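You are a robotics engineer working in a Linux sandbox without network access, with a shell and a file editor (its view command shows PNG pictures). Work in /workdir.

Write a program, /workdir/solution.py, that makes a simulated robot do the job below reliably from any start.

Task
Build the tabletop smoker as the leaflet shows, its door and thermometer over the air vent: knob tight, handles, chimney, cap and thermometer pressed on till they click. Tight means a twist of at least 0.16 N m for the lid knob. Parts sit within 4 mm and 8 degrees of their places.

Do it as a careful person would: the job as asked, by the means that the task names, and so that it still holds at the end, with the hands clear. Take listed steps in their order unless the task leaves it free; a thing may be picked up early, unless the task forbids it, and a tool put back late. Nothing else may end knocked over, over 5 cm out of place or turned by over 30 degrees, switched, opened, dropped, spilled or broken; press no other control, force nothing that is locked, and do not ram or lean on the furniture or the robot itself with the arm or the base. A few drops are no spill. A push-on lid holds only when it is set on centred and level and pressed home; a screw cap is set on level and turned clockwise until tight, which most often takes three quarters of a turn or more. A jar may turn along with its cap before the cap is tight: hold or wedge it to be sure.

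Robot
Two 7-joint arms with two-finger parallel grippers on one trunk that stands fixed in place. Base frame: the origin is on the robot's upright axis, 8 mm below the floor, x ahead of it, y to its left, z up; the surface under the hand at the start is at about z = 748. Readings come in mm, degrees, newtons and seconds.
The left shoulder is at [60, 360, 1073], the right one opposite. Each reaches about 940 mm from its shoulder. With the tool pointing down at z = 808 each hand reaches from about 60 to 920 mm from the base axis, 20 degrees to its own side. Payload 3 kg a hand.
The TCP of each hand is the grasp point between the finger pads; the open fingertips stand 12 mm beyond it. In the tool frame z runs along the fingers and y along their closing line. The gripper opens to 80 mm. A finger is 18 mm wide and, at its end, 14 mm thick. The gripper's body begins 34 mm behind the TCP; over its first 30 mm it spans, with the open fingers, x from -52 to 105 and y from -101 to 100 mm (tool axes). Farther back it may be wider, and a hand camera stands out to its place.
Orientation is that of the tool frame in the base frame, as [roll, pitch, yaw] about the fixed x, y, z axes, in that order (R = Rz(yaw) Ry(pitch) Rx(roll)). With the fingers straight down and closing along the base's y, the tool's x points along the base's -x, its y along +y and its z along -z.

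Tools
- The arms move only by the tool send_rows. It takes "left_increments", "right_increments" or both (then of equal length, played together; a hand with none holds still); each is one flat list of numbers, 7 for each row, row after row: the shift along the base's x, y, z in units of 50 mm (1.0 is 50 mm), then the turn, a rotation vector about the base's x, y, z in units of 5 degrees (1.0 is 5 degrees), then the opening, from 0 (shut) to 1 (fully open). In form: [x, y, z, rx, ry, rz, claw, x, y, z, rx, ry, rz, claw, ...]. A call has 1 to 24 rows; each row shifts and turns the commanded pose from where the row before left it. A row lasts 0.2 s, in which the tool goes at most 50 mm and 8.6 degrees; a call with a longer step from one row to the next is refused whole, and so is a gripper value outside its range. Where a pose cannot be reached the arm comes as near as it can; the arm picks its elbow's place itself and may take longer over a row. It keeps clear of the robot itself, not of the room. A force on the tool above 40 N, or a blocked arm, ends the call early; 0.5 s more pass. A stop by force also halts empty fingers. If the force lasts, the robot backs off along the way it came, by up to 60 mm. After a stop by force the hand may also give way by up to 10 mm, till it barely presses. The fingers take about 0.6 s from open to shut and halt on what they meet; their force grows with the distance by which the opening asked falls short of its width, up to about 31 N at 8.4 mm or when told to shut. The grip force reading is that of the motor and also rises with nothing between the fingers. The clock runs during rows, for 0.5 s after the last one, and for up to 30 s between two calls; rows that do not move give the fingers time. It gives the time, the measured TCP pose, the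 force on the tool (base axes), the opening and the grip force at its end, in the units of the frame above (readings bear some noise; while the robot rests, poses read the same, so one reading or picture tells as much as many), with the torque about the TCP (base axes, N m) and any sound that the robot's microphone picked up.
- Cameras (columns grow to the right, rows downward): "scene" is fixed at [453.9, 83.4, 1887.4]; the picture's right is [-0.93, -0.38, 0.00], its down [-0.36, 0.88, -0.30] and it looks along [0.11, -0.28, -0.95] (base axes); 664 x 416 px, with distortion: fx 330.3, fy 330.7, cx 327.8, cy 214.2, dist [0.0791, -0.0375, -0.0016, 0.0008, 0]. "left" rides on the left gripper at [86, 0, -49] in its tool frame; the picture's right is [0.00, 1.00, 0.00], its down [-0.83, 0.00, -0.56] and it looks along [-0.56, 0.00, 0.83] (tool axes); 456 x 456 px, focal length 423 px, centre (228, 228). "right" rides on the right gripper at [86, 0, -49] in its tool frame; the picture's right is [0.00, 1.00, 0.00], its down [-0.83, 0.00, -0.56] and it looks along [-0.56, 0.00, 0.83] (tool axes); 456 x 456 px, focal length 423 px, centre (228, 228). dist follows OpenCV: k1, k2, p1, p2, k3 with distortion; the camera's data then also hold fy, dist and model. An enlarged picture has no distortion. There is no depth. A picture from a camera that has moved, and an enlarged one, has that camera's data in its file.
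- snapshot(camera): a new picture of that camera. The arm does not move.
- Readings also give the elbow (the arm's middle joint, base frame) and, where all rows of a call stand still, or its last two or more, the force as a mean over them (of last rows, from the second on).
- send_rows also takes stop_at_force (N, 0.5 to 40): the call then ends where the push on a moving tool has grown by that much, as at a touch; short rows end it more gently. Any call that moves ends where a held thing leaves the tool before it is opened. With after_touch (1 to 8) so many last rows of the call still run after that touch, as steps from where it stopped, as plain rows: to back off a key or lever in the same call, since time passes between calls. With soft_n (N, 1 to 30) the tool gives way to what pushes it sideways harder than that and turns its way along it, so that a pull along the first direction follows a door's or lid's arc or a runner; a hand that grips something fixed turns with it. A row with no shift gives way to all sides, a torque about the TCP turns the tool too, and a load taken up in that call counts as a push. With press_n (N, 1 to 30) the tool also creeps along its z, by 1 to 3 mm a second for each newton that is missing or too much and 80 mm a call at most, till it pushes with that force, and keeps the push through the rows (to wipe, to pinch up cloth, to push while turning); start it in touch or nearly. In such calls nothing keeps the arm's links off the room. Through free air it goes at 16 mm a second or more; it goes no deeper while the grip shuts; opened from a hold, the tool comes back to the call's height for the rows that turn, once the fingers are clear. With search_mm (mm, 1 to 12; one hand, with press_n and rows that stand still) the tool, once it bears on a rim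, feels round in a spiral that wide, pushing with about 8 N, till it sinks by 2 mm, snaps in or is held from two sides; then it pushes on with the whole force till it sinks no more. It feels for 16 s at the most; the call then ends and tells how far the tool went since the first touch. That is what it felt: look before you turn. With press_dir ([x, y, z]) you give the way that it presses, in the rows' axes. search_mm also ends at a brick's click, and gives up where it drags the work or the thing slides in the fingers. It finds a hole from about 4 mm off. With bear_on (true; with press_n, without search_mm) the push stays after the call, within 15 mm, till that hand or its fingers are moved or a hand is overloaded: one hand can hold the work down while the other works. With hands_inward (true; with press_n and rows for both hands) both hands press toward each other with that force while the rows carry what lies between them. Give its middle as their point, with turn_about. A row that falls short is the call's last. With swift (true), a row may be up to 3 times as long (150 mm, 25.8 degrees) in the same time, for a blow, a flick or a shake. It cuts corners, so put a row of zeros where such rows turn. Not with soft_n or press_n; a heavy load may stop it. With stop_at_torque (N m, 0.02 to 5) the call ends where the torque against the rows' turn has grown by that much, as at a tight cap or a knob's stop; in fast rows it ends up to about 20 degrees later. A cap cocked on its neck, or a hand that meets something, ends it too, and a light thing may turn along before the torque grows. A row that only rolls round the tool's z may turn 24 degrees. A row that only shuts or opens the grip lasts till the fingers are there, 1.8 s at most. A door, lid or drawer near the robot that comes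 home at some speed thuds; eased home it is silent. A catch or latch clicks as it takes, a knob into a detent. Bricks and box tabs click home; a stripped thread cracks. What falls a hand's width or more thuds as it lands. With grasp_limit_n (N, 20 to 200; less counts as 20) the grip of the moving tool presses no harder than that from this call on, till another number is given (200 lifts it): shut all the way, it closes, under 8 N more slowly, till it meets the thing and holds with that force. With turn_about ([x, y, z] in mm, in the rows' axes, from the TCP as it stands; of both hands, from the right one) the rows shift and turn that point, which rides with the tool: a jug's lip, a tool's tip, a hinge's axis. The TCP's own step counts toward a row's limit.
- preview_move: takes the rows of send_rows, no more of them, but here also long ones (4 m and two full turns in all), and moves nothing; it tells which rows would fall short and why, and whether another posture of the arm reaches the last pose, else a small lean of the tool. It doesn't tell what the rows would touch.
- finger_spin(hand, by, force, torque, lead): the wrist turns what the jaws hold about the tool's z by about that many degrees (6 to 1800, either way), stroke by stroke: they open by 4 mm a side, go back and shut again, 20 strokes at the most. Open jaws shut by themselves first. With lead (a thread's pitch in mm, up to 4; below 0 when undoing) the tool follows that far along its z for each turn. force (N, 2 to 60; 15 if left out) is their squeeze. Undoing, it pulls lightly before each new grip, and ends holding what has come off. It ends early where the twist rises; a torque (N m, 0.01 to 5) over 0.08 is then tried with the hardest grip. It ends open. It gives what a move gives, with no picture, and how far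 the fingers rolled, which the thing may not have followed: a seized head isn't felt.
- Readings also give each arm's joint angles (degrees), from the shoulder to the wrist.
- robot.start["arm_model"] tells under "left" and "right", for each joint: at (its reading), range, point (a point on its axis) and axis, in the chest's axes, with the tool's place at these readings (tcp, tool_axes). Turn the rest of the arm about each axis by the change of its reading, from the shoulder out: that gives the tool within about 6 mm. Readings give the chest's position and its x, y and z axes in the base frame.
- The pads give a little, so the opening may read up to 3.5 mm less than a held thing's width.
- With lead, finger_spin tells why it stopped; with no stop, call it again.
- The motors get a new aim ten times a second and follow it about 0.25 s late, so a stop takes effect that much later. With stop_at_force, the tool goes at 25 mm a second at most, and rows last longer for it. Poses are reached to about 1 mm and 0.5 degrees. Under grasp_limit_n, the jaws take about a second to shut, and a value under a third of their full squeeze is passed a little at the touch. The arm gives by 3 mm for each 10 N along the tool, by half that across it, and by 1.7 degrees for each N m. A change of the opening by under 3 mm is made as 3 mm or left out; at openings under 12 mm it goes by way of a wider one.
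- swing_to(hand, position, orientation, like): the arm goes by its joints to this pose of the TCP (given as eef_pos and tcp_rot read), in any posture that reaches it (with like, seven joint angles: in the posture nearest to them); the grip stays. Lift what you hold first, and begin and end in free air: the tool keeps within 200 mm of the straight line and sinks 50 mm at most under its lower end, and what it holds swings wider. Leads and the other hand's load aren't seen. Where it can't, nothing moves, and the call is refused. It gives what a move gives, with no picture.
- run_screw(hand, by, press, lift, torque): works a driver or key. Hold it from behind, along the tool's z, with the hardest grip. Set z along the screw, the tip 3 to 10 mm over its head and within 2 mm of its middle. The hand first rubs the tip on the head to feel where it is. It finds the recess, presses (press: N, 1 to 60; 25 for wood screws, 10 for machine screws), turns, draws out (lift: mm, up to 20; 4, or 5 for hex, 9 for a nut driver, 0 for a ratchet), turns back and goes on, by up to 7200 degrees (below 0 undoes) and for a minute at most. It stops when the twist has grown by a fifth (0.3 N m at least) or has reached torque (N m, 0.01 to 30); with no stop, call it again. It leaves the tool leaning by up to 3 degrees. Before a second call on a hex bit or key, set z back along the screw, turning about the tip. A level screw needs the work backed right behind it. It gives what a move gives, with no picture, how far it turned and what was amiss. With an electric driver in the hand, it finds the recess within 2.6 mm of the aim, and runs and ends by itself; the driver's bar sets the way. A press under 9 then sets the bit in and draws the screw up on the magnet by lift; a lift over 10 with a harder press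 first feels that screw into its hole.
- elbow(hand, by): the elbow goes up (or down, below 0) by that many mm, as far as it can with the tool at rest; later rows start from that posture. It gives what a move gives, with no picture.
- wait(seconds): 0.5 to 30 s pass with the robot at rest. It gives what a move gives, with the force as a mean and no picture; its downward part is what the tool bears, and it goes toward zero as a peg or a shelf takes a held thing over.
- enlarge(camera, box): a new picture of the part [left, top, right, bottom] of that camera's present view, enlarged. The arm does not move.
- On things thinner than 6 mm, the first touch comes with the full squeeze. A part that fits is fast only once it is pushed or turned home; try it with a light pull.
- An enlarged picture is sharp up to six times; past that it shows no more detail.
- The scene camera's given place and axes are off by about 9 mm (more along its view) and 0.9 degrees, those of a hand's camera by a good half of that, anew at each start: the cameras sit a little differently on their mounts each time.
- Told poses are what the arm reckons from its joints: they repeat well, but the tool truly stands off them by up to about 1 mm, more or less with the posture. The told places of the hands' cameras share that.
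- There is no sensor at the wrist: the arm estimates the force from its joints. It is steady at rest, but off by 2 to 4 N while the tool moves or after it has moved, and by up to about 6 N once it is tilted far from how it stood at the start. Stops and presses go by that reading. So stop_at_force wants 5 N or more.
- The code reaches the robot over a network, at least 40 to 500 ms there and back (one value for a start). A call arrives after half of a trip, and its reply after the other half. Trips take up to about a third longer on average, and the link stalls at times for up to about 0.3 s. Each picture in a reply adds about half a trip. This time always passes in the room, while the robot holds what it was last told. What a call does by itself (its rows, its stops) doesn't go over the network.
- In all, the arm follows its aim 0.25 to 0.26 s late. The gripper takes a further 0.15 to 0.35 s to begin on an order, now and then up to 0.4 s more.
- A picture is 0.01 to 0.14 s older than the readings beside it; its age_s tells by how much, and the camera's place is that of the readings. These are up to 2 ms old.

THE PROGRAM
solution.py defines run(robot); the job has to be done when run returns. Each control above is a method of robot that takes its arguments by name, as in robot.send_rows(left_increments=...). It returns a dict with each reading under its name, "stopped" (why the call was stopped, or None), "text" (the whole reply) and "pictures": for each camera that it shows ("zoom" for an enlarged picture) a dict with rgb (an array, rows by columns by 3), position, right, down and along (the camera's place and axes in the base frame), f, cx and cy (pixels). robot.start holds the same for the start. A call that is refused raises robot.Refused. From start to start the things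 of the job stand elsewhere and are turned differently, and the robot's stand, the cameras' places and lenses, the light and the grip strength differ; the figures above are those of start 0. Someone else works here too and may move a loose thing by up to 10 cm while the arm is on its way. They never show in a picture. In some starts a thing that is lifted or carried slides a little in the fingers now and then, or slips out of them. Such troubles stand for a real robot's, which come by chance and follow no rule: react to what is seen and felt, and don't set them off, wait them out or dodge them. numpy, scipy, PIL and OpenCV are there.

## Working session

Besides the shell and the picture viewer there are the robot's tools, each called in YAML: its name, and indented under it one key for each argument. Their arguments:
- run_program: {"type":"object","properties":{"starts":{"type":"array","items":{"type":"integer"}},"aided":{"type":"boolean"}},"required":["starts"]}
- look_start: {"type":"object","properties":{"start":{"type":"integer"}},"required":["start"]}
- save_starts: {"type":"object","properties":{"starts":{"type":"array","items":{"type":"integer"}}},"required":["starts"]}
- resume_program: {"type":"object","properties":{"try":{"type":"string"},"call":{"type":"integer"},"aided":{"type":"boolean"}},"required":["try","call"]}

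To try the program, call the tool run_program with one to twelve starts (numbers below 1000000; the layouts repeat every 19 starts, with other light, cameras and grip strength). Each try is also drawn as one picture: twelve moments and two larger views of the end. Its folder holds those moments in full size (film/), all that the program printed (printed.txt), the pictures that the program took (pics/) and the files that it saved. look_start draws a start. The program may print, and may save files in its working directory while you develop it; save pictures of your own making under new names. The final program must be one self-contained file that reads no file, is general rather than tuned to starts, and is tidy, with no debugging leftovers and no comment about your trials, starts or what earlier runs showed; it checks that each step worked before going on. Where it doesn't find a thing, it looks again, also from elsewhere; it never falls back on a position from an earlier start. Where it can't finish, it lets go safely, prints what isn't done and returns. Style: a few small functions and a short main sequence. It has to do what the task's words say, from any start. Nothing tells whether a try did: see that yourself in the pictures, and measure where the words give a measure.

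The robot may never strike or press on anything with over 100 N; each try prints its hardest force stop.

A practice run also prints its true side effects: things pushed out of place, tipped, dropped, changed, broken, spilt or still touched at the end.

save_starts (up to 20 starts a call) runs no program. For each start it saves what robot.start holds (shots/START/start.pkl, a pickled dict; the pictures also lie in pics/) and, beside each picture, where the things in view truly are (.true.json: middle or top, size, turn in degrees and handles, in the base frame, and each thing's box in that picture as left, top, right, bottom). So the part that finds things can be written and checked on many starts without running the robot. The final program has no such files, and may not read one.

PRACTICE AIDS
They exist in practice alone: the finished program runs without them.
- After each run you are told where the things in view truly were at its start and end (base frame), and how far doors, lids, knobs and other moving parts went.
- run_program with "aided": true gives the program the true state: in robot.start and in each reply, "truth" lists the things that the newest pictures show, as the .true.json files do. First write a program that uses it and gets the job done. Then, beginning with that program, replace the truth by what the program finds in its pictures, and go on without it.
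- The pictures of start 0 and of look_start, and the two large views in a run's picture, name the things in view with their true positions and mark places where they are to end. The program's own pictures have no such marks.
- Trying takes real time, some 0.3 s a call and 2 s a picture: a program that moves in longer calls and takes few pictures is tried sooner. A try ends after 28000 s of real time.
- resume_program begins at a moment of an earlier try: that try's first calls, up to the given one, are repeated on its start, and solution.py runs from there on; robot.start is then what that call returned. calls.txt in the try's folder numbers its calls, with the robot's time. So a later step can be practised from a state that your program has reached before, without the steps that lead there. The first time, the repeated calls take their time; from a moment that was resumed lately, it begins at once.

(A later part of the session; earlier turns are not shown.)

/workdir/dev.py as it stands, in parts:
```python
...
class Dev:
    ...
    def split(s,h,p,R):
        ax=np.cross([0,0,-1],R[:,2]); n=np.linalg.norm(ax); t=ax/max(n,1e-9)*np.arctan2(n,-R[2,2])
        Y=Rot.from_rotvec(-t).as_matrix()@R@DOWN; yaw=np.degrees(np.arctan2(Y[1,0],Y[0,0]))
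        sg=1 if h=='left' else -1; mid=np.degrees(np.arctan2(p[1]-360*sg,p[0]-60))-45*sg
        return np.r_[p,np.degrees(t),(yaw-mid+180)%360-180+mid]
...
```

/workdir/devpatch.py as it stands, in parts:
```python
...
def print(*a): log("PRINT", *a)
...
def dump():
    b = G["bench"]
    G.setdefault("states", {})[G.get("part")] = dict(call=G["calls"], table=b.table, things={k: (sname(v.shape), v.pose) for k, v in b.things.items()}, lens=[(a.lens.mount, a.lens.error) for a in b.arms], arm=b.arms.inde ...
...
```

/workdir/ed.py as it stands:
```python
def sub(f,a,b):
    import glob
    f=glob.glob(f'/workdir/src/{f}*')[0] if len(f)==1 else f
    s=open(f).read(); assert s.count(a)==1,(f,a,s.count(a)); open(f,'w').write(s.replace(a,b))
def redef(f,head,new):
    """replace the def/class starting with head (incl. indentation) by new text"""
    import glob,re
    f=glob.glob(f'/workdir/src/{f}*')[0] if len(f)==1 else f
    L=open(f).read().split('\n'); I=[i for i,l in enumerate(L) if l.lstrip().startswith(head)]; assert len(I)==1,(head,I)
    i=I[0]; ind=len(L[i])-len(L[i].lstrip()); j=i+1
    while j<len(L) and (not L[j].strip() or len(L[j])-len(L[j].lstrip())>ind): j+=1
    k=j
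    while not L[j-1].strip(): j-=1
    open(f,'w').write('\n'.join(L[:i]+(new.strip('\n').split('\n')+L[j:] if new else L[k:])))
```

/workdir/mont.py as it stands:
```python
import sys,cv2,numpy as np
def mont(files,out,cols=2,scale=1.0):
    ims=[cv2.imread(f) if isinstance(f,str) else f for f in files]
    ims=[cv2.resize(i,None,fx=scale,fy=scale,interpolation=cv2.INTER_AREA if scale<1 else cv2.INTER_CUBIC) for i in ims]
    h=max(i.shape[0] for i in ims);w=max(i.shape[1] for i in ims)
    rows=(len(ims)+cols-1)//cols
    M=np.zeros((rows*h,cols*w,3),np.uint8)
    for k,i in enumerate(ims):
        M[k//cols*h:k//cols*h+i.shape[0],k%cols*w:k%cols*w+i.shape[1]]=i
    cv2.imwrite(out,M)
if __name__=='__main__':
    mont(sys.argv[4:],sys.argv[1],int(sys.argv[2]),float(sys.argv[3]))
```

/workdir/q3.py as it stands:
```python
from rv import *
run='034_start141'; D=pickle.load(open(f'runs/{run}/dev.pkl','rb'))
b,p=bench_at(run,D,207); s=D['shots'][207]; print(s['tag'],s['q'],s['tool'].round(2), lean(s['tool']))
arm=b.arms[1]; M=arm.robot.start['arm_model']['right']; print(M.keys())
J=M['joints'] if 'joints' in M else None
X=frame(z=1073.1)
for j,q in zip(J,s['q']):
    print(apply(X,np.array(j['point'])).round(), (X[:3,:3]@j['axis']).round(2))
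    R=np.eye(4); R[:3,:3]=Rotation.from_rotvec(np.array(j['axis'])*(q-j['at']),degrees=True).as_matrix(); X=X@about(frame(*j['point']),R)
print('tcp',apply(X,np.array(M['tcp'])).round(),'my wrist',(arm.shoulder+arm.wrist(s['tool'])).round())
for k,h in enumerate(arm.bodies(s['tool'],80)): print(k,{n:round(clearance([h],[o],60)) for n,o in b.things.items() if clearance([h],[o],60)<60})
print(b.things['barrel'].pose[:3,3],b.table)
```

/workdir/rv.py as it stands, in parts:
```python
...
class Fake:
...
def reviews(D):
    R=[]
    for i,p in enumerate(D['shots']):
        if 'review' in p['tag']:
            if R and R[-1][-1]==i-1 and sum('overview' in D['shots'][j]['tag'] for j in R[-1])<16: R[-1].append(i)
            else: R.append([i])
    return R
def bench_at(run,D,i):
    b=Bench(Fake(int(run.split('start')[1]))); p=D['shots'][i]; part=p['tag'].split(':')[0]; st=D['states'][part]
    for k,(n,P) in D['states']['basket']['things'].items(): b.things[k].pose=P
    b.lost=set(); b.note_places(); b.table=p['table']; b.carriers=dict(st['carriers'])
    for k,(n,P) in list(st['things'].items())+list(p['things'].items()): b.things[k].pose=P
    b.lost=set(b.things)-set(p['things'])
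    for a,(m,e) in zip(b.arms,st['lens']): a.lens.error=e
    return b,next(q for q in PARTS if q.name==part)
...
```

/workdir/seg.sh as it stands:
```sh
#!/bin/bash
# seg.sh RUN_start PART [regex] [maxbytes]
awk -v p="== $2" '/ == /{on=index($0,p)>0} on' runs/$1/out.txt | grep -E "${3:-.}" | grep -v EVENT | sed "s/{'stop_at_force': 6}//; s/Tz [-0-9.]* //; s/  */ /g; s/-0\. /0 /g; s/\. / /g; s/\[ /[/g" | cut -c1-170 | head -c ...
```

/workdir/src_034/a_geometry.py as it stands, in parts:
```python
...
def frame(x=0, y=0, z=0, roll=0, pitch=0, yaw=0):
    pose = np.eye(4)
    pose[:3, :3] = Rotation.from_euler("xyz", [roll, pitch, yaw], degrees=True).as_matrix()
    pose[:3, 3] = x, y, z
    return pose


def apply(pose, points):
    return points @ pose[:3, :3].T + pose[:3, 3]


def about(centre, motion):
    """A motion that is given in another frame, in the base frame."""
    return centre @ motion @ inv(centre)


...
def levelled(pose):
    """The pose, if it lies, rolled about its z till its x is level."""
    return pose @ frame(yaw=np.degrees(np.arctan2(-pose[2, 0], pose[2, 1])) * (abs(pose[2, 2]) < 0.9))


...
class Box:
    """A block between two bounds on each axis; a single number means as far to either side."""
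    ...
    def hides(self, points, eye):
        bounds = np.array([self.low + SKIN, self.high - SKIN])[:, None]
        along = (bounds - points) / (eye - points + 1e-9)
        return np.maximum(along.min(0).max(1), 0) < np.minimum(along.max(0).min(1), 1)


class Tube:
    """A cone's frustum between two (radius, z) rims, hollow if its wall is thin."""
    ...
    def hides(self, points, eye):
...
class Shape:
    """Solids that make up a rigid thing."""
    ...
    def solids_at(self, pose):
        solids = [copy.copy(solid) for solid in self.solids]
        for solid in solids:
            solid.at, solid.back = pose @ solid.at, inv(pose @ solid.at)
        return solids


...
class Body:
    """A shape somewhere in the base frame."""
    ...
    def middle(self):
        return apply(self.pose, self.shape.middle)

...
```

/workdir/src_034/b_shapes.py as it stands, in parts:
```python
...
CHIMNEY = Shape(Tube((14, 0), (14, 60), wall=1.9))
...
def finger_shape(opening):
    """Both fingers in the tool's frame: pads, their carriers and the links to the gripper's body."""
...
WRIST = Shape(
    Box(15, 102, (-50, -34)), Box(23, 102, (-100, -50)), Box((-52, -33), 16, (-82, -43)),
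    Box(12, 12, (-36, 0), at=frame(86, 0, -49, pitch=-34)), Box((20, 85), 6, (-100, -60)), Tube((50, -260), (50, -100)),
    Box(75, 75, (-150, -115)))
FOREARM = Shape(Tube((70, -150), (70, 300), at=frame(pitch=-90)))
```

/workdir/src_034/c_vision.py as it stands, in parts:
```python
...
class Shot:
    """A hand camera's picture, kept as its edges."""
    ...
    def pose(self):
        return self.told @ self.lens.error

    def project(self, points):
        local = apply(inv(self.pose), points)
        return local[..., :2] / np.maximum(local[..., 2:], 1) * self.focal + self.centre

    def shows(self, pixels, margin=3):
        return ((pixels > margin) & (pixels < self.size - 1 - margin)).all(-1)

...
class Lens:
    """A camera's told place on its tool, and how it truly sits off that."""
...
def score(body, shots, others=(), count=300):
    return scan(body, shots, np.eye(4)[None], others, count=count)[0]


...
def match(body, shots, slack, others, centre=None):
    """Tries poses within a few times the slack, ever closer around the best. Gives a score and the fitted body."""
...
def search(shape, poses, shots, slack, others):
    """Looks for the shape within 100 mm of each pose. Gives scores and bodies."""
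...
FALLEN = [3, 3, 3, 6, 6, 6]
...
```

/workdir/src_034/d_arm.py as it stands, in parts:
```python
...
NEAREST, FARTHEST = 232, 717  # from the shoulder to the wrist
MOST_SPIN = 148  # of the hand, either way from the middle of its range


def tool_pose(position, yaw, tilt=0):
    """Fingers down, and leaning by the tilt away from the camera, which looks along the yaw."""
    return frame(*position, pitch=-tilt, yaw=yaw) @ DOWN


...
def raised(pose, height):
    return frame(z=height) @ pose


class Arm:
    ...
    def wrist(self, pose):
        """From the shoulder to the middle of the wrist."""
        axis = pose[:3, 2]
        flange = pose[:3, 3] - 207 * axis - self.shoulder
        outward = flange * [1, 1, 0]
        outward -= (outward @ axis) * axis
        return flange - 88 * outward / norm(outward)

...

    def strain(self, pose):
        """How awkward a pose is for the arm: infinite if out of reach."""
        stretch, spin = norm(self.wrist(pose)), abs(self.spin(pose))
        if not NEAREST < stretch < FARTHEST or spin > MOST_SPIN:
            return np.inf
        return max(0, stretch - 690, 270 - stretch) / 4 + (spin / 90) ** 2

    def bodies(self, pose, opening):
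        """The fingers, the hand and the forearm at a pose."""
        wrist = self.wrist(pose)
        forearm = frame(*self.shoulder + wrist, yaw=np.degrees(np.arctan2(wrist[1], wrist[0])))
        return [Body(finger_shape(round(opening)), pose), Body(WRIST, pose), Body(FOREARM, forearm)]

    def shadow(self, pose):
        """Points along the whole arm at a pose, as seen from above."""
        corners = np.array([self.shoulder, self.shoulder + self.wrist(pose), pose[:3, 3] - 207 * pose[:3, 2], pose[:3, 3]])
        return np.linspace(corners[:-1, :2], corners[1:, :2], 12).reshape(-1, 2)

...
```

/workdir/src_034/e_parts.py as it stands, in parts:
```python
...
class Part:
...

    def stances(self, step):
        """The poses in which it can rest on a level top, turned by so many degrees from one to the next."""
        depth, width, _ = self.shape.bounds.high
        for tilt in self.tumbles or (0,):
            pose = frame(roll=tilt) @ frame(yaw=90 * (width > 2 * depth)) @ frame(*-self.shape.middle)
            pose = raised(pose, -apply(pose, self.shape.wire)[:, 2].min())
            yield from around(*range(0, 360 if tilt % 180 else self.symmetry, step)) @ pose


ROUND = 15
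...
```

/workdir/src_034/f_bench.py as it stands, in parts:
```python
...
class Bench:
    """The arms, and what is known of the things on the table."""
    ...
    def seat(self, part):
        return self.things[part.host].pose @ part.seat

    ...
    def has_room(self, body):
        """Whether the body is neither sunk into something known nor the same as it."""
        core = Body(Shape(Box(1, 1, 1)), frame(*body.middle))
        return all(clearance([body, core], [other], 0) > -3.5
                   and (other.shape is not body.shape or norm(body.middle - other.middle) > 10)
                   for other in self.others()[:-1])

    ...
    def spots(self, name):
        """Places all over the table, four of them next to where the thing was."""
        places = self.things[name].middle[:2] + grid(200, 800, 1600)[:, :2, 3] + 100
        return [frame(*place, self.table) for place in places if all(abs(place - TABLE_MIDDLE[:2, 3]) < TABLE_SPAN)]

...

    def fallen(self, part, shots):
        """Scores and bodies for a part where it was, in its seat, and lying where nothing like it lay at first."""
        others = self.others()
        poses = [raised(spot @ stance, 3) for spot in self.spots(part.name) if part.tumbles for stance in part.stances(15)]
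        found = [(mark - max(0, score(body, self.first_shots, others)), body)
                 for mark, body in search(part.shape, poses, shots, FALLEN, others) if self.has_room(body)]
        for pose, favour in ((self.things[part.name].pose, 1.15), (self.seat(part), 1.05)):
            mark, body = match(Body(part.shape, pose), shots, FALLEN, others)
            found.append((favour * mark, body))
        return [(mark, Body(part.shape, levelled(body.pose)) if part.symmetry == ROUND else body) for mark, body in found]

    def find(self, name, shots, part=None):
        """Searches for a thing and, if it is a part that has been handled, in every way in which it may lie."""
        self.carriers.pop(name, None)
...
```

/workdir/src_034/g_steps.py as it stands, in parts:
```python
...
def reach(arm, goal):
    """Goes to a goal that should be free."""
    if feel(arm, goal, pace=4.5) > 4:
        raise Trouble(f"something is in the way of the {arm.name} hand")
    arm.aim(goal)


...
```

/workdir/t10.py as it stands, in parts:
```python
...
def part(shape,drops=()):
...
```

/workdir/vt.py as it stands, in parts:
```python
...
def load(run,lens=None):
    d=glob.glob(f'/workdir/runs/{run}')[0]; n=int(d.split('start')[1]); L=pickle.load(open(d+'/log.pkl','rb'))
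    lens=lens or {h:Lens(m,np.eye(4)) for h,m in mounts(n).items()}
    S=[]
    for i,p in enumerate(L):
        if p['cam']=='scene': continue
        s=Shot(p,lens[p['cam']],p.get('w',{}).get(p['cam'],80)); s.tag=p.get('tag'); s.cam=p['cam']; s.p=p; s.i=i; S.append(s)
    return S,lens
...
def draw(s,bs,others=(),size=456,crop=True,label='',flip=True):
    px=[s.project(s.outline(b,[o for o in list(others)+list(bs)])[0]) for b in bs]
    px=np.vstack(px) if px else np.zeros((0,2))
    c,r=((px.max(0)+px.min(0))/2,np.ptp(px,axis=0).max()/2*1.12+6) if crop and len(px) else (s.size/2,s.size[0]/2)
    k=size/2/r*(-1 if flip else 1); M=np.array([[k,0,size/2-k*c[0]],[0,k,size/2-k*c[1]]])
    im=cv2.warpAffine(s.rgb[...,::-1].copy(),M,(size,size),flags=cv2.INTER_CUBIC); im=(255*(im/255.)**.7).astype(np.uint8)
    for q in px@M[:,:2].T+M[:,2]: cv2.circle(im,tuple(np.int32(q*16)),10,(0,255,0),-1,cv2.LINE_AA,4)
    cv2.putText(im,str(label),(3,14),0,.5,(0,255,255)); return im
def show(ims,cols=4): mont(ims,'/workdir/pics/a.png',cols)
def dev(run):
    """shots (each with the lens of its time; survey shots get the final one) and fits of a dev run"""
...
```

```bash
cd /workdir && export OMP_NUM_THREADS=1 OPENBLAS_NUM_THREADS=1; sed -i "s/^J=M.*/J=[dict(at=a,point=p,axis=x) for a,p,x in zip(M['at'],M['point'],M['axis'])]; print(M['range'])/" q3.py; python3 q3.py 2>&1 | tail -n +6 | head -c 2500
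```

```text
[[-164.0, 164.0], [-99.0, 99.0], [-164.0, 164.0], [6.0, 174.0], [-164.0, 164.0], [-33.0, 179.0], [-209.0, 119.0]]
[  60. -360. 1073.] [0. 0. 1.]
[  60. -360. 1073.] [0.27 0.96 0.  ]
[ 338. -438. 1201.] [ 0.88 -0.25  0.41]
[ 376. -385. 1150.] [-0.11  0.73  0.67]
[ 594. -147.  926.] [ 0.37  0.66 -0.66]
[ 594. -147.  926.] [-0.49 -0.46 -0.74]
[591. -28. 854.] [ 0.54  0.51 -0.67]
tcp [644.  22. 787.] my wrist [ 473. -101.  865.]
0 {'grate': 60, 'left handle': 24}
1 {'bowl': 50}
2 {}
[ 702.93 -255.12  833.59] 746.1880182546666
```

```bash
cd /workdir && export OMP_NUM_THREADS=1 OPENBLAS_NUM_THREADS=1; cat > q4.py <<'E'
from rv import *
import os
if not os.path.exists('post.pkl'):
    out=[]
    for f in sorted(glob.glob('runs/0[23]*/dev.pkl')):
        if f[5:8]<'024': continue
        try: D=pickle.load(open(f,'rb'))
        except Exception: continue
        out+=[(f[5:-8],s['tag'],s['cam'],s['tool'],s['q']) for s in D['shots'] if 'q' in s and 'line_up' not in s['tag'] or 'q' in s and norm(s['tool'][:3,3]-s['position'])<110]
    pickle.dump(out,open('post.pkl','wb'))
O=pickle.load(open('post.pkl','rb')); b=Bench(Fake(0)); R=[]
def joints(arm,q):
    M=arm.robot.start['arm_model'][arm.name]; X=frame(z=1073.1); P=[]
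    for a,p,x,v in zip(M['at'],M['point'],M['axis'],q):
        P.append(apply(X,np.array(p))); T=np.eye(4); T[:3,:3]=Rotation.from_rotvec(np.array(x)*(v-a),degrees=True).as_matrix(); X=X@about(frame(*p),T)
    return np.array(P)
for run,tag,cam,T,q in O:
    arm=b.arms[cam=='right']; P=joints(arm,q); w=arm.shoulder+arm.wrist(T); u=arm.wrist(T)*[1,1,0]; u/=norm(u); v=np.cross([0,0,1],u)
    R.append([np.degrees(np.arcsin(T[:3,2]@u)),abs(np.degrees(np.arcsin(T[:3,2]@v))),abs((P[4]-w)@v),(P[4]-w)[2],norm(arm.wrist(T)),q[2],q[5],'take' in tag or 'line_up' in tag])
R=np.array(R)
if __name__=='__main__':
  for a,c in zip((-60,-20,-10,10,20,30),(-20,-10,10,20,30,60)):
    for s0,s1 in ((0,10),(10,25),(25,60)):
        m=(R[:,0]>=a)&(R[:,0]<c)&(R[:,1]>=s0)&(R[:,1]<s1)&(R[:,7]>0)
        if m.any(): print('out',a,c,'side',s0,s1,'n',m.sum(),'lat',np.percentile(R[m,2],[50,90,100]).round(),'dz',np.percentile(R[m,3],[0,100]).round())
  print(R[(R[:,2]>70)&(R[:,7]>0)][:25,:7].round().astype(int))
E
time python3 q4.py 2>&1 | head -c 3500
```

```text
out -60 -20 side 0 10 n 4 lat [26. 28. 29.] dz [1. 2.]
out -60 -20 side 10 25 n 1 lat [35. 35. 35.] dz [14. 14.]
out -60 -20 side 25 60 n 1 lat [17. 17. 17.] dz [11. 11.]
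out -20 -10 side 0 10 n 37 lat [ 8. 15. 26.] dz [-2.  3.]
out -20 -10 side 10 25 n 5 lat [ 4. 15. 20.] dz [-0.  4.]
out -20 -10 side 25 60 n 1 lat [41. 41. 41.] dz [27. 27.]
out -10 10 side 0 10 n 2102 lat [13. 30. 68.] dz [-7.  8.]
out -10 10 side 10 25 n 67 lat [13. 46. 75.] dz [-6. 27.]
out -10 10 side 25 60 n 11 lat [25. 52. 52.] dz [-2. 58.]
out 10 20 side 0 10 n 366 lat [16. 28. 54.] dz [-2.  9.]
out 10 20 side 10 25 n 65 lat [13. 29. 77.] dz [-8. 41.]
out 10 20 side 25 60 n 11 lat [21. 51. 59.] dz [ 3. 53.]
out 20 30 side 0 10 n 77 lat [14. 31. 78.] dz [-2. 47.]
out 20 30 side 10 25 n 13 lat [19. 26. 32.] dz [-4. 16.]
out 20 30 side 25 60 n 3 lat [18. 27. 29.] dz [-15.  49.]
out 30 60 side 0 10 n 20 lat [ 48. 104. 105.] dz [-7. 61.]
out 30 60 side 10 25 n 18 lat [32. 53. 67.] dz [-12. 119.]
out 30 60 side 25 60 n 7 lat [27. 47. 60.] dz [-34.  97.]
[[  8  15  75  27 272  29  19]
 [  9  14  71  26 297  -3  13]
 [ 28   8  78  47 456 -12  -2]
 [ 46   8 104  61 530  48  13]
 [ 46   9 105  57 530  47  12]
 [ 46   9 105  57 530  47  12]
 [ 19  12  77  41 342  47  29]]
real	0m24.347s
user	0m3.413s
sys	0m2.973s
```

```bash
cd /workdir && sh='sed -e s/\ \ */\ /g'; grep -a "^\(9[0-9][0-9]\|1[67][0-9][0-9]\|19[0-9][0-9]\|2[012][0-9][0-9]\)|" runs/034_start146/out.txt | grep -a "EVENT\|choose\|HOLD\|feel ins" | sed -e 's/  */ /g' -e 's/approached as far as the arm can//' | cut -c1-210 | head -c 3500; grep -a choose runs/034_start14[67]/out.txt | grep -a "|[23][0-9][0-9] " | cut -c14-110; grep -a -c "leant" runs/0[23]*/out.txt | grep -v ":0"
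```

```text
1618|739 choose_grasp right grip 0 tilt 54 lean 32/54 final True seated True j3 7.9
1725|777 line_up HOLD door [ 0. -0. -1.3 0.2 0.1 0.5]
1996|893 line_up HOLD door [ 0.5 0.3 -2.9 0.4 -0. -0.9]
2168|971 choose_grasp right grip 0 tilt 54 lean 32/54 final True seated True j3 -1.5
2265|1005 line_up HOLD door [ 0.3 -0.2 -2.1 0.1 -0.1 -0.2]
t146/out.txt:372|202   choose_grasp right grip 0 tilt 12 lean 12/12 final True seated True j3 41.
t146/out.txt:542|295   choose_grasp left grip 0 tilt 54 lean 51/54 final True seated True j3 37.8
t146/out.txt:704|372   choose_grasp left grip 0 tilt -78 lean 13/12 final False seated False j3 0
t147/out.txt:528|289   choose_grasp left grip 2 tilt 54 lean 45/54 final True seated True j3 19.7
t147/out.txt:696|369   choose_grasp left grip 2 tilt 54 lean 48/54 final True seated True j3 0.3
runs/034_start141/out.txt:31
```

```bash
cd /workdir && for t in "9[67][0-9]" "17[23][0-9]" "200[0-9]"; do grep -a "^$t|" runs/034_start146/out.txt | grep -a "reach\|short" | grep -av "feel reach" | sed -e 's/  */ /g' -e 's/approached as far as the arm can//' -e "s/{'stop_at_force': 6}//" | cut -c1-260 | head -n 3; done; grep -a "short by" runs/0{30,31,32,33,34}*/out.txt | sed -e 's/.*row [0-9]*: \([^;]*\);.*/\1/' | sort | uniq -c | sort -rn | head -8 | cut -c1-150
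```

```text
961|474 . travel/move/follow l {} [ 331.1 -393.6 890. ] F [ 0.2 -1.3 -1.6] Tz -0.08 w 23.1 left hand out of reach, : row 7 (row 7: the arm would meet the other arm; short by 5.0 mm and 0.0 degrees)
969|476 . reach/feel/follow l  [ 411.8 -214.9 841. ] F [-0.2 -2.5 -0.3] Tz 0.29 w 23.1
974|477 . reach/feel/follow l  [ 467.3 -128.9 816.9] F [-0.9 -0.2 -0.2] Tz 0.1 w 23.1
1733|781 . reach/feel/follow r  [ 571.3 -267.2 990. ] F [ 4.8 0.1 -1.6] Tz -0.08 w 23.1 right hand out of reach, : row 11 (row 11: joint 6 at its end (1 is at the shoulder); short by 3.0 mm and 0.0 degrees)
2004|897 . reach/feel/follow r  [ 571.1 -267.4 997.7] F [ 4. 1.9 -1.7] Tz -0.36 w 23.1 right hand out of reach, : row 9 (row 9: joint 6 at its end (1 is at the shoulder); short by 3.0 mm and 0.0 degrees)
     30 the arm would meet the other arm
      4 joint 6 at its end (1 is at the shoulder)
      1 joint 4, 7 at its end (1 is at the shoulder)
```

```bash
cd /workdir && export OMP_NUM_THREADS=1 OPENBLAS_NUM_THREADS=1; cat > q5.py <<'E'
from q4 import *
J=[]
for run,tag,cam,T,q in O:
    arm=b.arms[cam=='right']; w=arm.wrist(T); D=norm(w)
    J.append([78+np.degrees(np.arcsin(w[2]/D)-np.arccos(min(1,(D*D+47624)/(785.6*D)))-np.arcsin(T[:2,2]@w[:2]/norm(w[:2]))),cdist(arm.shadow(T),arm.shadow(arm.home)*[1,-1]).min()])
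J=np.array(J); k=R[:,7]>0
for a,c in zip((-60,-20,-10,0,10,20,30,50),(-20,-10,0,10,20,30,50,200)):
    m=k&(J[:,0]>=a)&(J[:,0]<c)
    if m.any(): print(a,c,'n',m.sum(),'lat',np.percentile(R[m,2],[50,90,100]).round(),'j6-pred',np.percentile(R[m,6]-J[m,0],[0,50,100]).round())
I=[i for i in np.argsort(J[:,1]) if 'take' in O[i][1]][:8]
print([(O[i][0],O[i][1][:6],round(J[i,1])) for i in I])
a=b.arms[0]
for P in ([342,-364,941],[324,-390,928],[345,-348,957]): print(cdist(a.shadow(tool_pose(P,0)),a.shadow(a.home)*[1,-1]).min())
E
python3 q5.py 2>&1 | head -c 2500
```

```text
-60 -20 n 19 lat [ 38. 104. 105.] j6-pred [ -2.   4. 109.]
-20 -10 n 5 lat [68. 78. 78.] j6-pred [-2. -0. 43.]
-10 0 n 16 lat [55. 67. 75.] j6-pred [-1.  5. 22.]
0 10 n 28 lat [38. 53. 64.] j6-pred [-0.  2. 45.]
10 20 n 199 lat [20. 41. 68.] j6-pred [-2.  1. 44.]
20 30 n 248 lat [17. 43. 52.] j6-pred [-3.  1. 19.]
30 50 n 892 lat [11. 30. 56.] j6-pred [-1.  1. 38.]
50 200 n 1402 lat [13. 25. 43.] j6-pred [-2.  1. 21.]
[('034_start146', 'door:h', 117), ('034_start146', 'door:h', 122), ('025_start30', 'knob:_', 138), ('031_start106', 'knob:_', 139), ('032_start114', 'door:_', 140), ('030_start38', 'door:_', 143), ('029_start33', 'door:_', 158), ('024_start14', 'door:h', 159)]
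158.04619944864157
126.4482026121295
172.81299128766148
```

```bash
cd /workdir && export OMP_NUM_THREADS=1 OPENBLAS_NUM_THREADS=1; cat >> q5.py <<'E'
print('=====')
print(sorted({(O[i][0][:3]+O[i][0][9:],O[i][1].split(':')[0][-6:]+O[i][1][-6:],round(J[i,0]),round(R[i,6])) for i in np.where(J[:,0]<-15)[0]})[:30])
H=np.array([norm(b.arms[c=='right'].shadow(T)-b.arms[c!='right'].home[:2,3],axis=1).min() for r,t,c,T,q in O])
print([(O[i][0][:3]+O[i][0][9:],O[i][1][:5]+O[i][1][-8:],round(H[i]),O[i][3][:3,3].round().tolist()) for i in np.argsort(H)[:10]])
E
python3 q5.py 2>&1 | sed -n '/=====/,$p' | head -c 2800
```

```text
=====
[('0241', 'cape/take', -25, -26), ('0241', 'capine_up', -35, 9), ('0241', 'capine_up', -33, 7), ('0241', 'capine_up', -32, 6), ('0241', 'capine_up', -30, -26), ('0241', 'capine_up', -28, -28), ('0241', 'capine_up', -28, -26), ('0241', 'capine_up', -24, -26), ('0241', 'capine_up', -22, -18), ('0241', 'capine_up', -18, -20), ('0242', 'cape/take', -55, 54), ('02534', 'doorg/take', -29, 42), ('0292033', 'doorg/take', -23, -25), ('034141', 'handlee/take', -29, 12), ('034141', 'handlee/take', -29, 13), ('034141', 'handlee/take', -28, 12), ('034144', 'doore/take', -37, 52), ('034146', 'doorine_up', -26, -26), ('034146', 'doorine_up', -25, -27), ('034146', 'doorine_up', -25, -26)]
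[('032114', 'door:ing/take', 205, [355.0, -388.0, 845.0]), ('02414', 'door:ake/take', 205, [390.0, -385.0, 850.0]), ('03038', 'door:ing/take', 205, [353.0, -388.0, 839.0]), ('032109', 'door:ing/take', 208, [387.0, -382.0, 842.0]), ('02933', 'door:ing/take', 209, [385.0, -381.0, 848.0]), ('034141', 'door:ake/take', 212, [392.0, -378.0, 855.0]), ('034146', 'door:l/review', 213, [322.0, -388.0, 878.0]), ('034146', 'door:l/review', 213, [322.0, -388.0, 878.0]), ('034146', 'door:l/review', 213, [322.0, -388.0, 878.0]), ('034146', 'door:l/review', 213, [322.0, -388.0, 878.0])]
```

```bash
cd /workdir && export OMP_NUM_THREADS=1 OPENBLAS_NUM_THREADS=1; python3 - <<'E'
from ed import *
sub('d','''MOST_SPIN = 148  # of the hand, either way from the middle of its range
''','''MOST_SPIN = 148  # of the hand, either way from the middle of its range
LEAST_BEND, STEADY_BEND = -25, 5  # of the wrist; a straighter one sways to either side
COLUMN = 285  # what a hand keeps from the other arm's shoulder
''')
redef('d','def strain','''
    def bend(self, pose):
        """The angle by which the hand points down from the line of the forearm."""
        wrist = self.wrist(pose)
        stretch = norm(wrist)
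        forearm = np.arcsin(wrist[2] / stretch) - np.arccos(min(1, (stretch ** 2 + 393 ** 2 - 327 ** 2) / (2 * 393 * stretch)))
        return 78 + np.degrees(forearm - np.arcsin(pose[:2, 2] @ wrist[:2] / norm(wrist[:2])))

    def strain(self, pose):
        """How awkward a pose is for the arm: infinite if out of reach."""
        stretch, spin = norm(self.wrist(pose)), abs(self.spin(pose))
        if not NEAREST < stretch < FARTHEST or spin > MOST_SPIN:
            return np.inf
        bend, column = self.bend(pose), self.shoulder[:2] * [1, -1] - pose[:2, 3]
        if bend < LEAST_BEND or min(norm(column), norm(column + 150 * pose[:2, 2])) < COLUMN:
            return np.inf
        return max(0, stretch - 690, 270 - stretch, STEADY_BEND - bend) / 4 + (spin / 90) ** 2
''')
sub('d','''        return [Body(finger_shape(round(opening)), pose), Body(WRIST, pose), Body(FOREARM, forearm)]
''','''        return [Body(finger_shape(round(opening)), pose), Body(WRIST, pose),
                Body(FOREARM if self.bend(pose) > STEADY_BEND else SWAYING_FOREARM, forearm)]
''')
sub('b','''FOREARM = Shape(Tube((70, -150), (70, 300), at=frame(pitch=-90)))
''','''FOREARM = Shape(Tube((70, -150), (70, 300), at=frame(pitch=-90)))
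SWAYING_FOREARM = Shape(*(FOREARM.solids_at(frame(0, y, abs(y) / 3))[0] for y in (-75, 0, 75)))
''')
E
./seg.sh 034_start146 chimney "fit#|choose|PRINT" 2200
```

```text
3705|1635 choose_grasp right grip 0 tilt 0 lean 0/0 final True seated True j3 5.6
3710|1638 fit#104 locate LID [322] by [0 -0.1 0 0 0 0 ] at [677.6 -266.2 949 -1.1] score [0.38]
3718|1641 fit#105 locate CHIMNEY [323] by [0.5 -0.1 0.1 0 -0.1 -0.3] at [448.5 -303.5 745 -31.4] score [0.34]
3731|1648 fit#106 locate CHIMNEY [323, 324] by [0.1 -0.1 0.4 0.1 0 0 ] at [448.6 -303.6 745.4 -31.4] score [0.34, 0.34]
3748|1658 PRINT chimney: practice drop
3876|1721 choose_grasp left grip 2 tilt -0 lean 0/0 final False seated False j3 20.4
3912|1724 fit#107 locate CHIMNEY [345] by [0 0 0 0 0 -0.] at [466.4 -137.8 748.5 45.2] score [0.02]
3915|1725 PRINT chimney: the chimney is not where it was expected
4051|1791 choose_grasp left grip 2 tilt -0 lean 1/0 final False seated False j3 0.3
4104|1798 fit#108 locate CHIMNEY [366] by [0 0 0 0 0 -0.] at [466.5 -137.7 748.5 45 ] score [0.02]
4106|1799 PRINT chimney: the chimney is not where it was expected
4240|1865 choose_grasp left grip 2 tilt 0 lean 1/0 final False seated False j3 0.1
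4292|1872 fit#109 locate CHIMNEY [387] by [0 0 0 0 0 -0.] at [467.3 -137 748.5 43.9] score [0.03]
4295|1873 PRINT chimney: the chimney is not where it was expected
4431|1939 choose_grasp left grip 2 tilt 0 lean 0/0 final False seated False j3 0.4
4483|1946 fit#110 locate CHIMNEY [408] by [5.6 -0.1 0 0 0 0.3] at [471.2 -138.1 748.6 45.1] score [0.15]
4497|1953 fit#111 locate CHIMNEY [408, 409] by [0 0 0 0 0 -0.] at [471.2 -138.1 748.6 45.1] score [0.15, -0.01]
4501|1955 PRINT chimney: the chimney is not where it was expected
4633|2020 choose_grasp right grip 4 tilt 84 lean 7/6 final False seated False j3 35.5
4672|2024 fit#112 locate CHIMNEY [430] by [-2.6 -1.6 0 0 0 1.1] at [463 -140.1 748.5 46.1] score [0.22]
4687|2031 fit#113 locate CHIMNEY [430, 431] by [0 0 0 0 0 0.] at [463 -140.1 748.5 46.1] score [0.22, 0.02]
4691|2033 PRINT chimney: the chimney is not where it was expected
4828|2099 choose_grasp left grip 4 tilt -90 lean 1/0 final False seated False j3 32.1
4869|2103 fit#114 locate CHIMNEY [452] by [9.1 6.8 0.4 -0.1 0 0.1] at [475.5 -131.3 748.9 44.5] score [0.18]
4889|2111 fit#115 locate CHIMNEY [452, 453] by [0 0 0 0 0 -0.] at [475.5 -131.3 7
```

```bash
cd /workdir && export OMP_NUM_THREADS=1 OPENBLAS_NUM_THREADS=1; grep -n "def dev" -A14 vt.py | head -c 1200; cat > q6.py <<'E'
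from rv import *
def lazy(run):
    D=pickle.load(open(f'runs/{run}/dev.pkl','rb'))
    class L(dict):
        def __missing__(s,i):
            p=D['shots'][i]; e=D['states']['basket']['lens'][p['cam']=='right'][1]; x=Shot(p,Lens(p['mount'],e),p['opening']); x.p=p; s[i]=x; return x
    return L(),D
if __name__=='__main__':
    S,D=lazy('034_start146'); ims=[]
    for i in (325,326,327,328,345,408,409,431):
        p=D['shots'][i]; P=D['fits'][107]['before']; big=Body(Shape(*CHIMNEY.solids,Box(.1,.1,(-25,-24.9)),Box(.1,.1,(85,85.1))),P)
        ims.append(draw(S[i],[big],size=300,label=str(i))); print(i,round(score(Body(CHIMNEY,P),[S[i]]),2),end=' ')
    show(ims,4)
E
python3 q6.py
```

```text
43:def dev(run):
44-    """shots (each with the lens of its time; survey shots get the final one) and fits of a dev run"""
45-    D=pickle.load(open(glob.glob(f'/workdir/runs/{run}')[0]+'/dev.pkl','rb'))
46-    class Lazy(dict):
47-        def __missing__(S,i):
48-            p=D['shots'][i]; e=p if p['things'] else next((q for q in D['shots'] if q['things'] and q['cam']==p['cam']),None)
49-            e=e['error'] if e else list(D['states'].values())[0]['lens'][p['cam']=='right'][1]
50-            s=Shot(p,Lens(p['mount'],e),p['opening']); s.p=p; s.i=i; s.tag=p['tag']; s.cam=p['cam']; s.things={k:Body(globals()[n],P) for k,(n,P) in p['things'].items()}; S[i]=s
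51-            s.told=p.get('told',s.told)
52-            if p.get('holder'): s.blockers+=[Body(finger_shape(round(p['holder'][1])),p['holder'][0]),Body(WRIST,p['holder'][0])]
53-            return s
54-    return Lazy(),D
55-def B(pairs): return [Body(globals()[n],P) for n,P in pairs if n in globals()]
56-def zoom(s,bs,P,c,r,size=520):
57-    im=draw(s,bs,size=456*4,crop=False); q=(456-s.project(apply(P,np.array(c,float))))*4; k=r*4*s.focal/norm(apply(P,np.array(c,float))-s.pose[:3,3])
325 0.1 326 0.18 327 0.14 328 0.07 345 0.01 408 0.02 409 -0.01 431 0.07 
```

View /workdir/pics/a.png

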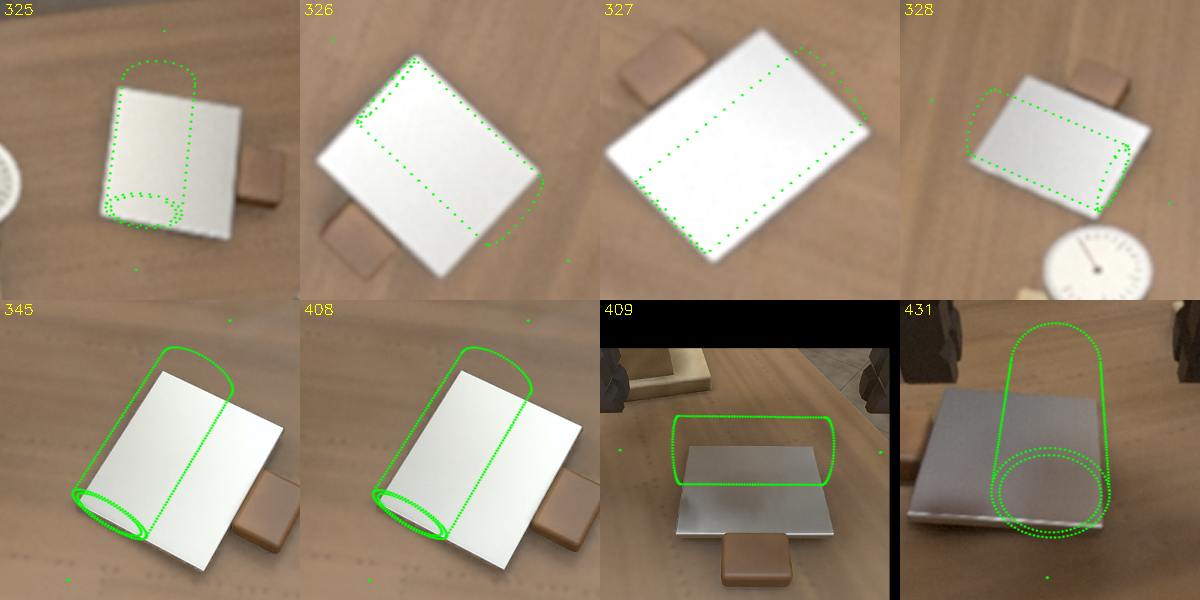

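```bash
cd /workdir && export OMP_NUM_THREADS=1 OPENBLAS_NUM_THREADS=1; python3 rv.py 034_start144 "[2]" 2>&1 | head -c 1800; cat > q6.py <<'E'
from rv import *
ims=[]
def view(run,k,c,js=(0,1)):
    S,D=dev(run); R=[r for r in reviews(D) if D['shots'][r[0]]['tag'].startswith(k)][0]
    for j in js: ims.append(draw(S[R[j]],[Body(Shape(*(Box(.1,.1,.1,at=frame(x,y,x*y/300)) for x in(-35,35) for y in (-35,35))),frame(*c))],size=300,label=f"{run[9:]} {k} {R[j]}"))
view('034_start144','left handle',(862,22,759)); view('034_start144','chimney',(509,226,754)); view('034_start141','chimney',(523,-316,766)); view('034_start142','chimney',(607,0,759))
show(ims,4)
E
python3 q6.py; ./seg.sh 034_start144 chimney "choose|take w|EVENT" 900
```

```text
[(0, 'basket', 20), (1, 'door', 20), (2, 'left handle', 20), (3, 'left handle', 16), (4, 'left handle', 16), (5, 'left handle', 16), (6, 'left handle', 16), (7, 'left handle', 16), (8, 'left handle', 16), (9, 'left handle', 16), (10, 'pan', 20), (11, 'knob', 20), (12, 'chimney', 20), (13, 'chimney', 20), (14, 'chimney', 16), (15, 'chimney', 16), (16, 'chimney', 16), (17, 'chimney', 16), (18, 'chimney', 16), (19, 'chimney', 16), (20, 'thermometer', 20), (21, 'thermometer', 16), (22, 'thermometer', 20), (23, 'thermometer', 20), (24, 'thermometer', 20), (25, 'thermometer', 16), (26, 'thermometer', 20), (27, 'thermometer', 16)]
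Traceback (most recent call last):
  File "/workdir/rv.py", line 28, in <module>
    print(k,p.name,round(time.time()-t),[t['centre'] for s in shots for t in s.p['truth'] if t['name'] in FULL and t['name'].split()[-1]==p.name.split()[-1]][-2:])
                                                                             ~~~^^^^^^^^^
TypeError: 'NoneType' object is not iterable
3240|1478 choose_grasp left grip 0 tilt 0 lean 0/0 final True seated True j3 -0.7
3274|1496 take w 27.1
3400|1563 choose_grasp left grip 4 tilt 54 lean 23/36 final False seated False j3 19.0
3478|1586 take w 26.6
```

View /workdir/pics/a.png

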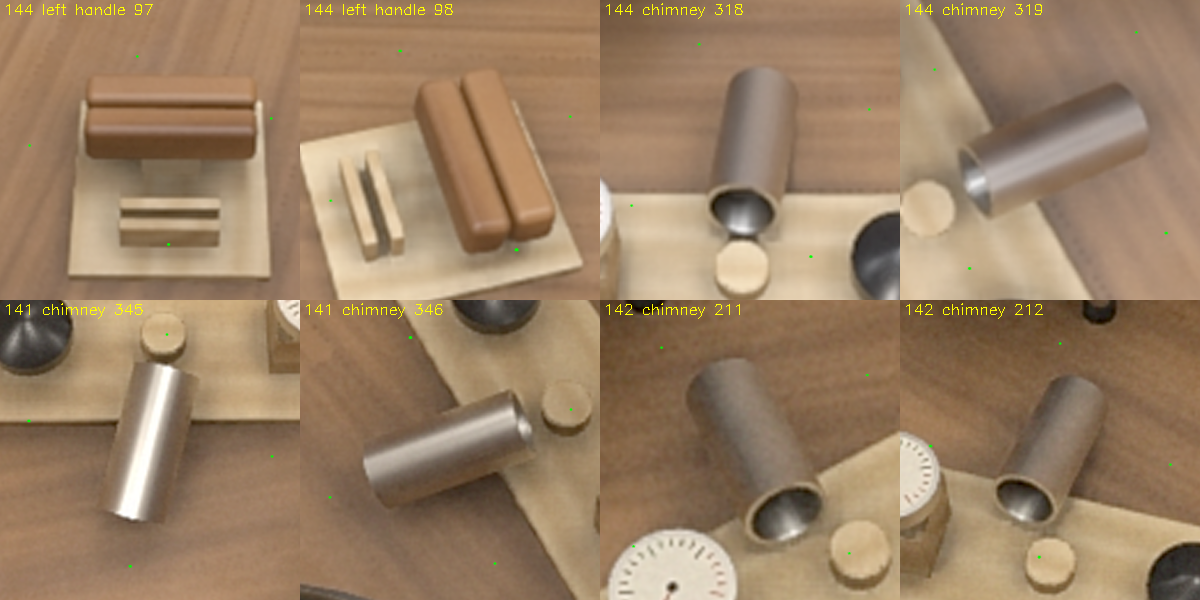

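```bash
cd /workdir && export OMP_NUM_THREADS=1 OPENBLAS_NUM_THREADS=1; python3 - <<'E'
from ed import *
sub('rv.py',"for t in s.p['truth'] if","for t in s.p['truth'] or [] if")
sub('e','''    def stances(self, step):
        """The poses in which it can rest on a level top, turned by so many degrees from one to the next."""
        depth, width, _ = self.shape.bounds.high
        for tilt in self.tumbles or (0,):
''','''    def stances(self, step, propped=False):
        """The poses in which it can rest on a level top, turned by so many degrees from one to the next."""
        depth, width, _ = self.shape.bounds.high
        for tilt in range(10, 180, 20) if propped else self.tumbles or (0,):
''')
redef('f','def fallen','''
    def fallen(self, part, shots):
        """Scores and bodies for a part where it was, in its seat, and lying where nothing like it lay at first."""
        others, before = self.others(), self.things[part.name]
        lying = [raised(spot @ stance, 3) for spot in self.spots(part.name) for stance in part.stances(15)]
        propped = [frame(*before.middle[:2], self.table + z) @ stance for z in (7, 17) for stance in part.stances(15, True)]
        found = [(mark - max(0, score(body, self.first_shots, others)), body) for poses in (lying, propped) if part.tumbles
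                 for mark, body in search(part.shape, poses, shots, FALLEN, others) if self.has_room(body)]
        for pose, favour in ((before.pose, 1.15), (self.seat(part), 1.05)):
            mark, body = match(Body(part.shape, pose), shots, FALLEN, others)
            found.append((favour * mark, body))
        return [(mark, Body(part.shape, levelled(body.pose)) if part.symmetry == ROUND else body) for mark, body in found]
''')
E
python3 rv.py 034_start144 "[2,20,22]" 2>&1 | tail -n +2 | head -c 2500
```

```text
2 left handle 51 []
   0.28 old 0.01 [858.  15. 752.] t0
   0.27 old 0.06 [855.  18. 754.] t8
   0.2 old 0.23 [824.  52. 740.] t6
   0.12 old 0.1 [824.  19. 745.] t78
   0.08 old 0.14 [870.  -6. 747.] t176
   0.08 old 0.08 [825.  18. 744.] t88
   0.06 old 0.08 [828.  -4. 756.] t171
  seat 0.04 [589. 479. 935.] t25 {'barrel': np.float64(-5.2)}
20 thermometer 44 []
   0.17 old 0.22 [451. 263. 759.] t19
   0.11 old 0.02 [1018.  557.  748.] t66
   0.1 old -0.03 [561. 355. 996.] t16
   0.02 old 0.16 [849. 409. 754.] t89
   0.01 old 0.16 [869. 392. 753.] t87
   -0.01 old 0.16 [867. 391. 755.] t94
   -0.01 old 0.17 [872. 325. 748.] t72
  seat 0.1 [561. 355. 996.] t16 {'lid': np.float64(-11.7)}
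22 thermometer 48 []
   0.21 old 0.27 [451. 269. 761.] t15
   0.1 old 0.03 [1030.  571.  748.] t65
   0.08 old 0.02 [550. 356. 991.] t11
   0.02 old 0.16 [872. 325. 746.] t73
   0.01 old 0.17 [ 842. -247.  746.] t64
   0.01 old 0.17 [849. 410. 754.] t88
   0.01 old 0.17 [849. 410. 754.] t88
  seat 0.07 [550. 356. 991.] t11 {'lid': np.float64(-9.7)}
```

```bash
cd /workdir && export OMP_NUM_THREADS=1 OPENBLAS_NUM_THREADS=1; cat > q6.py <<'E'
from rv import *
ims=[]; run='034_start144'; S,D=dev(run); R=reviews(D)[20]; c=np.array((574,299,752.)); b,p=bench_at(run,D,R[0])
for i in R:
    s=S[i]
    if s.shows(s.project(c)) and not any(o.hides(c[None],s.pose[:3,3])[0] for o in b.others('thermometer')):
        ims.append(draw(s,[Body(Shape(*(Box(.1,.1,.1,at=frame(x,y,x*y/300)) for x in(-45,45) for y in (-45,45))),frame(*c))],size=250,label=f"{i}"))
print(len(ims)); show(ims[:8],4)
E
python3 q6.py
```

```text
4
```

View /workdir/pics/a.png

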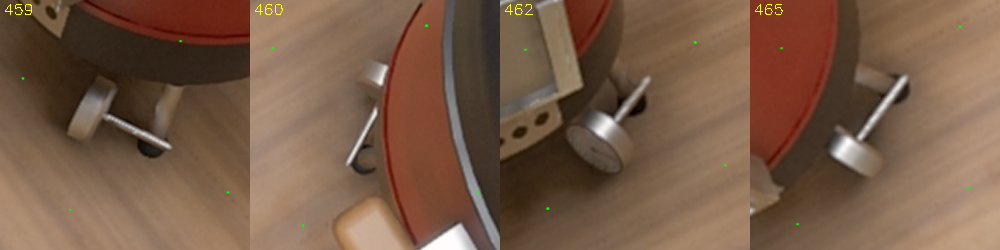

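```bash
cd /workdir && export OMP_NUM_THREADS=1 OPENBLAS_NUM_THREADS=1; N="[*range(19),1007,1015,1018,32,2027,2033]" python3 t4.py > t4.new 2>&1; grep -c . t4.new; grep "NONE\|>\|Error" t4.new | cut -c1-260 | head -c 3000
```

```text
Still running in the background as job /tmp/bash_jobs.1000/a6f061260b2b (pid 18351).
```

```bash
cd /workdir && cat /tmp/bash_jobs.1000/a6f061260b2b/stdout | head -c 3000; grep -o "[a-z]*:[lr]-\?[3-5][0-9][^ ]*" t4.new | sort | uniq -c | tr '\n' ' ' | head -c 800
```

```text
25
1015: bask:l0 chun:l0 barr:l0 door:r12 left:r36(0,11)* righ:r24(0,7)* pan:r0 >(472,263,0) pan:l0* grat:l0 lid:l0 knob:l0 chim:l0 cap:l0 ther:l6 62s
32: bask:l0 chun:l0 barr:l0 door:r12 left:r24(10,7)* righ:r24(10,7)* pan:r0 >(426,294,0) pan:l0* grat:l0 lid:l0 knob:r-42* >(468,340,0) knob:l0 chim:l0 cap:l0 ther:l0 150s
2027: bask:l0 chun:l0 barr:l0 door:r12 left:r24(10,7)* righ:r24(10,7)* pan:r0 >(426,294,0) pan:l0* grat:l0 lid:l0 knob:r-48* >(468,339,0) knob:l0 chim:l0 cap:l0 ther:l0 149s
      1 knob:r-42*       1 knob:r-48       1 knob:r-48*       2 knob:r30       1 left:r30*       1 left:r36(0,11)*       1 left:r42(11,18)*       1 left:r42(16,18)* 
```

```bash
cd /workdir && ls -la t4.out; diff <(sed 's/ [0-9]*s$//' t4.out) <(sed 's/ [0-9]*s$//' t4.new) | cut -c1-170 | head -c 1500; grep "r42\|r-48 " t4.new | cut -c1-170
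```

```text
-rw-r--r-- 1 agent agent 61 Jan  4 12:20 t4.out
1c1,25
< 0: bask:r0 chun:r0 barr:r18 pan:r-6(0,4)* grat:r0 lid:r0
---
> 0: bask:r0 chun:r0 barr:r0 door:r12 left:r-18(0,6)* righ:r-18(0,6)* pan:r-6(0,4)* grat:r12 lid:r0 chim:r0 cap:r0 ther:r0
> 1: bask:l0 chun:l0 barr:l0 door:r12 left:r18(0,7)* righ:r6(0,6)* pan:r6(0,4)* grat:l0 lid:r12 knob:r12 chim:l6 cap:l12 ther:r0
> 2: bask:l0 chun:l0 barr:l0 door:r12 left:r18(0,7)* righ:r6(0,6)* pan:r6(0,4)* grat:l0 lid:r12 knob:r-48 chim:l12 cap:l12 ther:r0
> 3: bask:l0 chun:l0 barr:l0 door:r12 left:r18(0,7)* righ:r24(6,7)* pan:r6(0,4)* grat:l0 lid:r12 knob:r12 chim:l6 cap:l12 ther:r0
> 4: bask:l0 chun:l0 barr:l0 door:r12 left:r12(0,7)* righ:r18(0,7)* pan:r6(0,4)* grat:l0 lid:r12 chim:l18 cap:l18 ther:r6
> 5: bask:l0 chun:l0 barr:l0 door:r12 left:r18(0,7)* righ:r18(0,7)* pan:r12(0,8)* grat:l0 lid:r18 knob:r18 chim:l0 cap:l0 ther:l0
> 6: bask:r0 chun:r0 barr:l0 door:r12 left:r24(0,7)* righ:r18(0,7)* pan:r0* grat:l6 lid:r0 knob:r0 chim:r12 cap:r12 ther:r12
> 7: bask:l0 chun:r0 barr:l0 door:r12 left:r18(4,7)* righ:r24(0,7)* pan:r0* grat:r12 lid:r0 knob:r0 chim:r12 cap:r12 ther:r0
> 8: bask:r0 chun:r0 barr:r24 door:l18 left:r-6(0,6)* righ:r-18(0,6)* pan:r0* grat:r18 lid:r0 knob:r0 chim:r0 cap:r0 ther:r6
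> 9: bask:l0 chun:l0 barr:l0 door:r12 left:r18(4,7)* righ:r18(0,7)* pan:r12(0,8)* grat:l0 lid:r18 knob:r18 chim:l0 cap:l0 ther:r6
> 10: bask:l0 chun:l0 barr:l0 door:r12 left:r18(0,7)* righ:r18(0,7)* pan:r6(0,4)* grat:l0 lid:r12 knob:r12 chim:l12 cap:l12 ther:r6
> 11: bask:r0 chun:r0 barr:l2: bask:l0 chun:l0 barr:l0 door:r12 left:r18(0,7)* righ:r6(0,6)* pan:r6(0,4)* grat:l0 lid:r12 knob:r-48 chim:l12 cap:l12 ther:r0 27s
1007: bask:l0 chun:l0 barr:l0 door:r12 left:r42(11,18)* righ:r18(0,7)* pan:l0* grat:l0 lid:l-12 knob:r30 chim:l0 cap:l0 ther:l0 33s
2033: bask:l0 chun:l0 barr:l0 door:r12 left:r42(16,18)* righ:r18(0,7)* pan:l0* grat:l0 lid:l-12 knob:r30 chim:l0 cap:l0 ther:l0 34s
```

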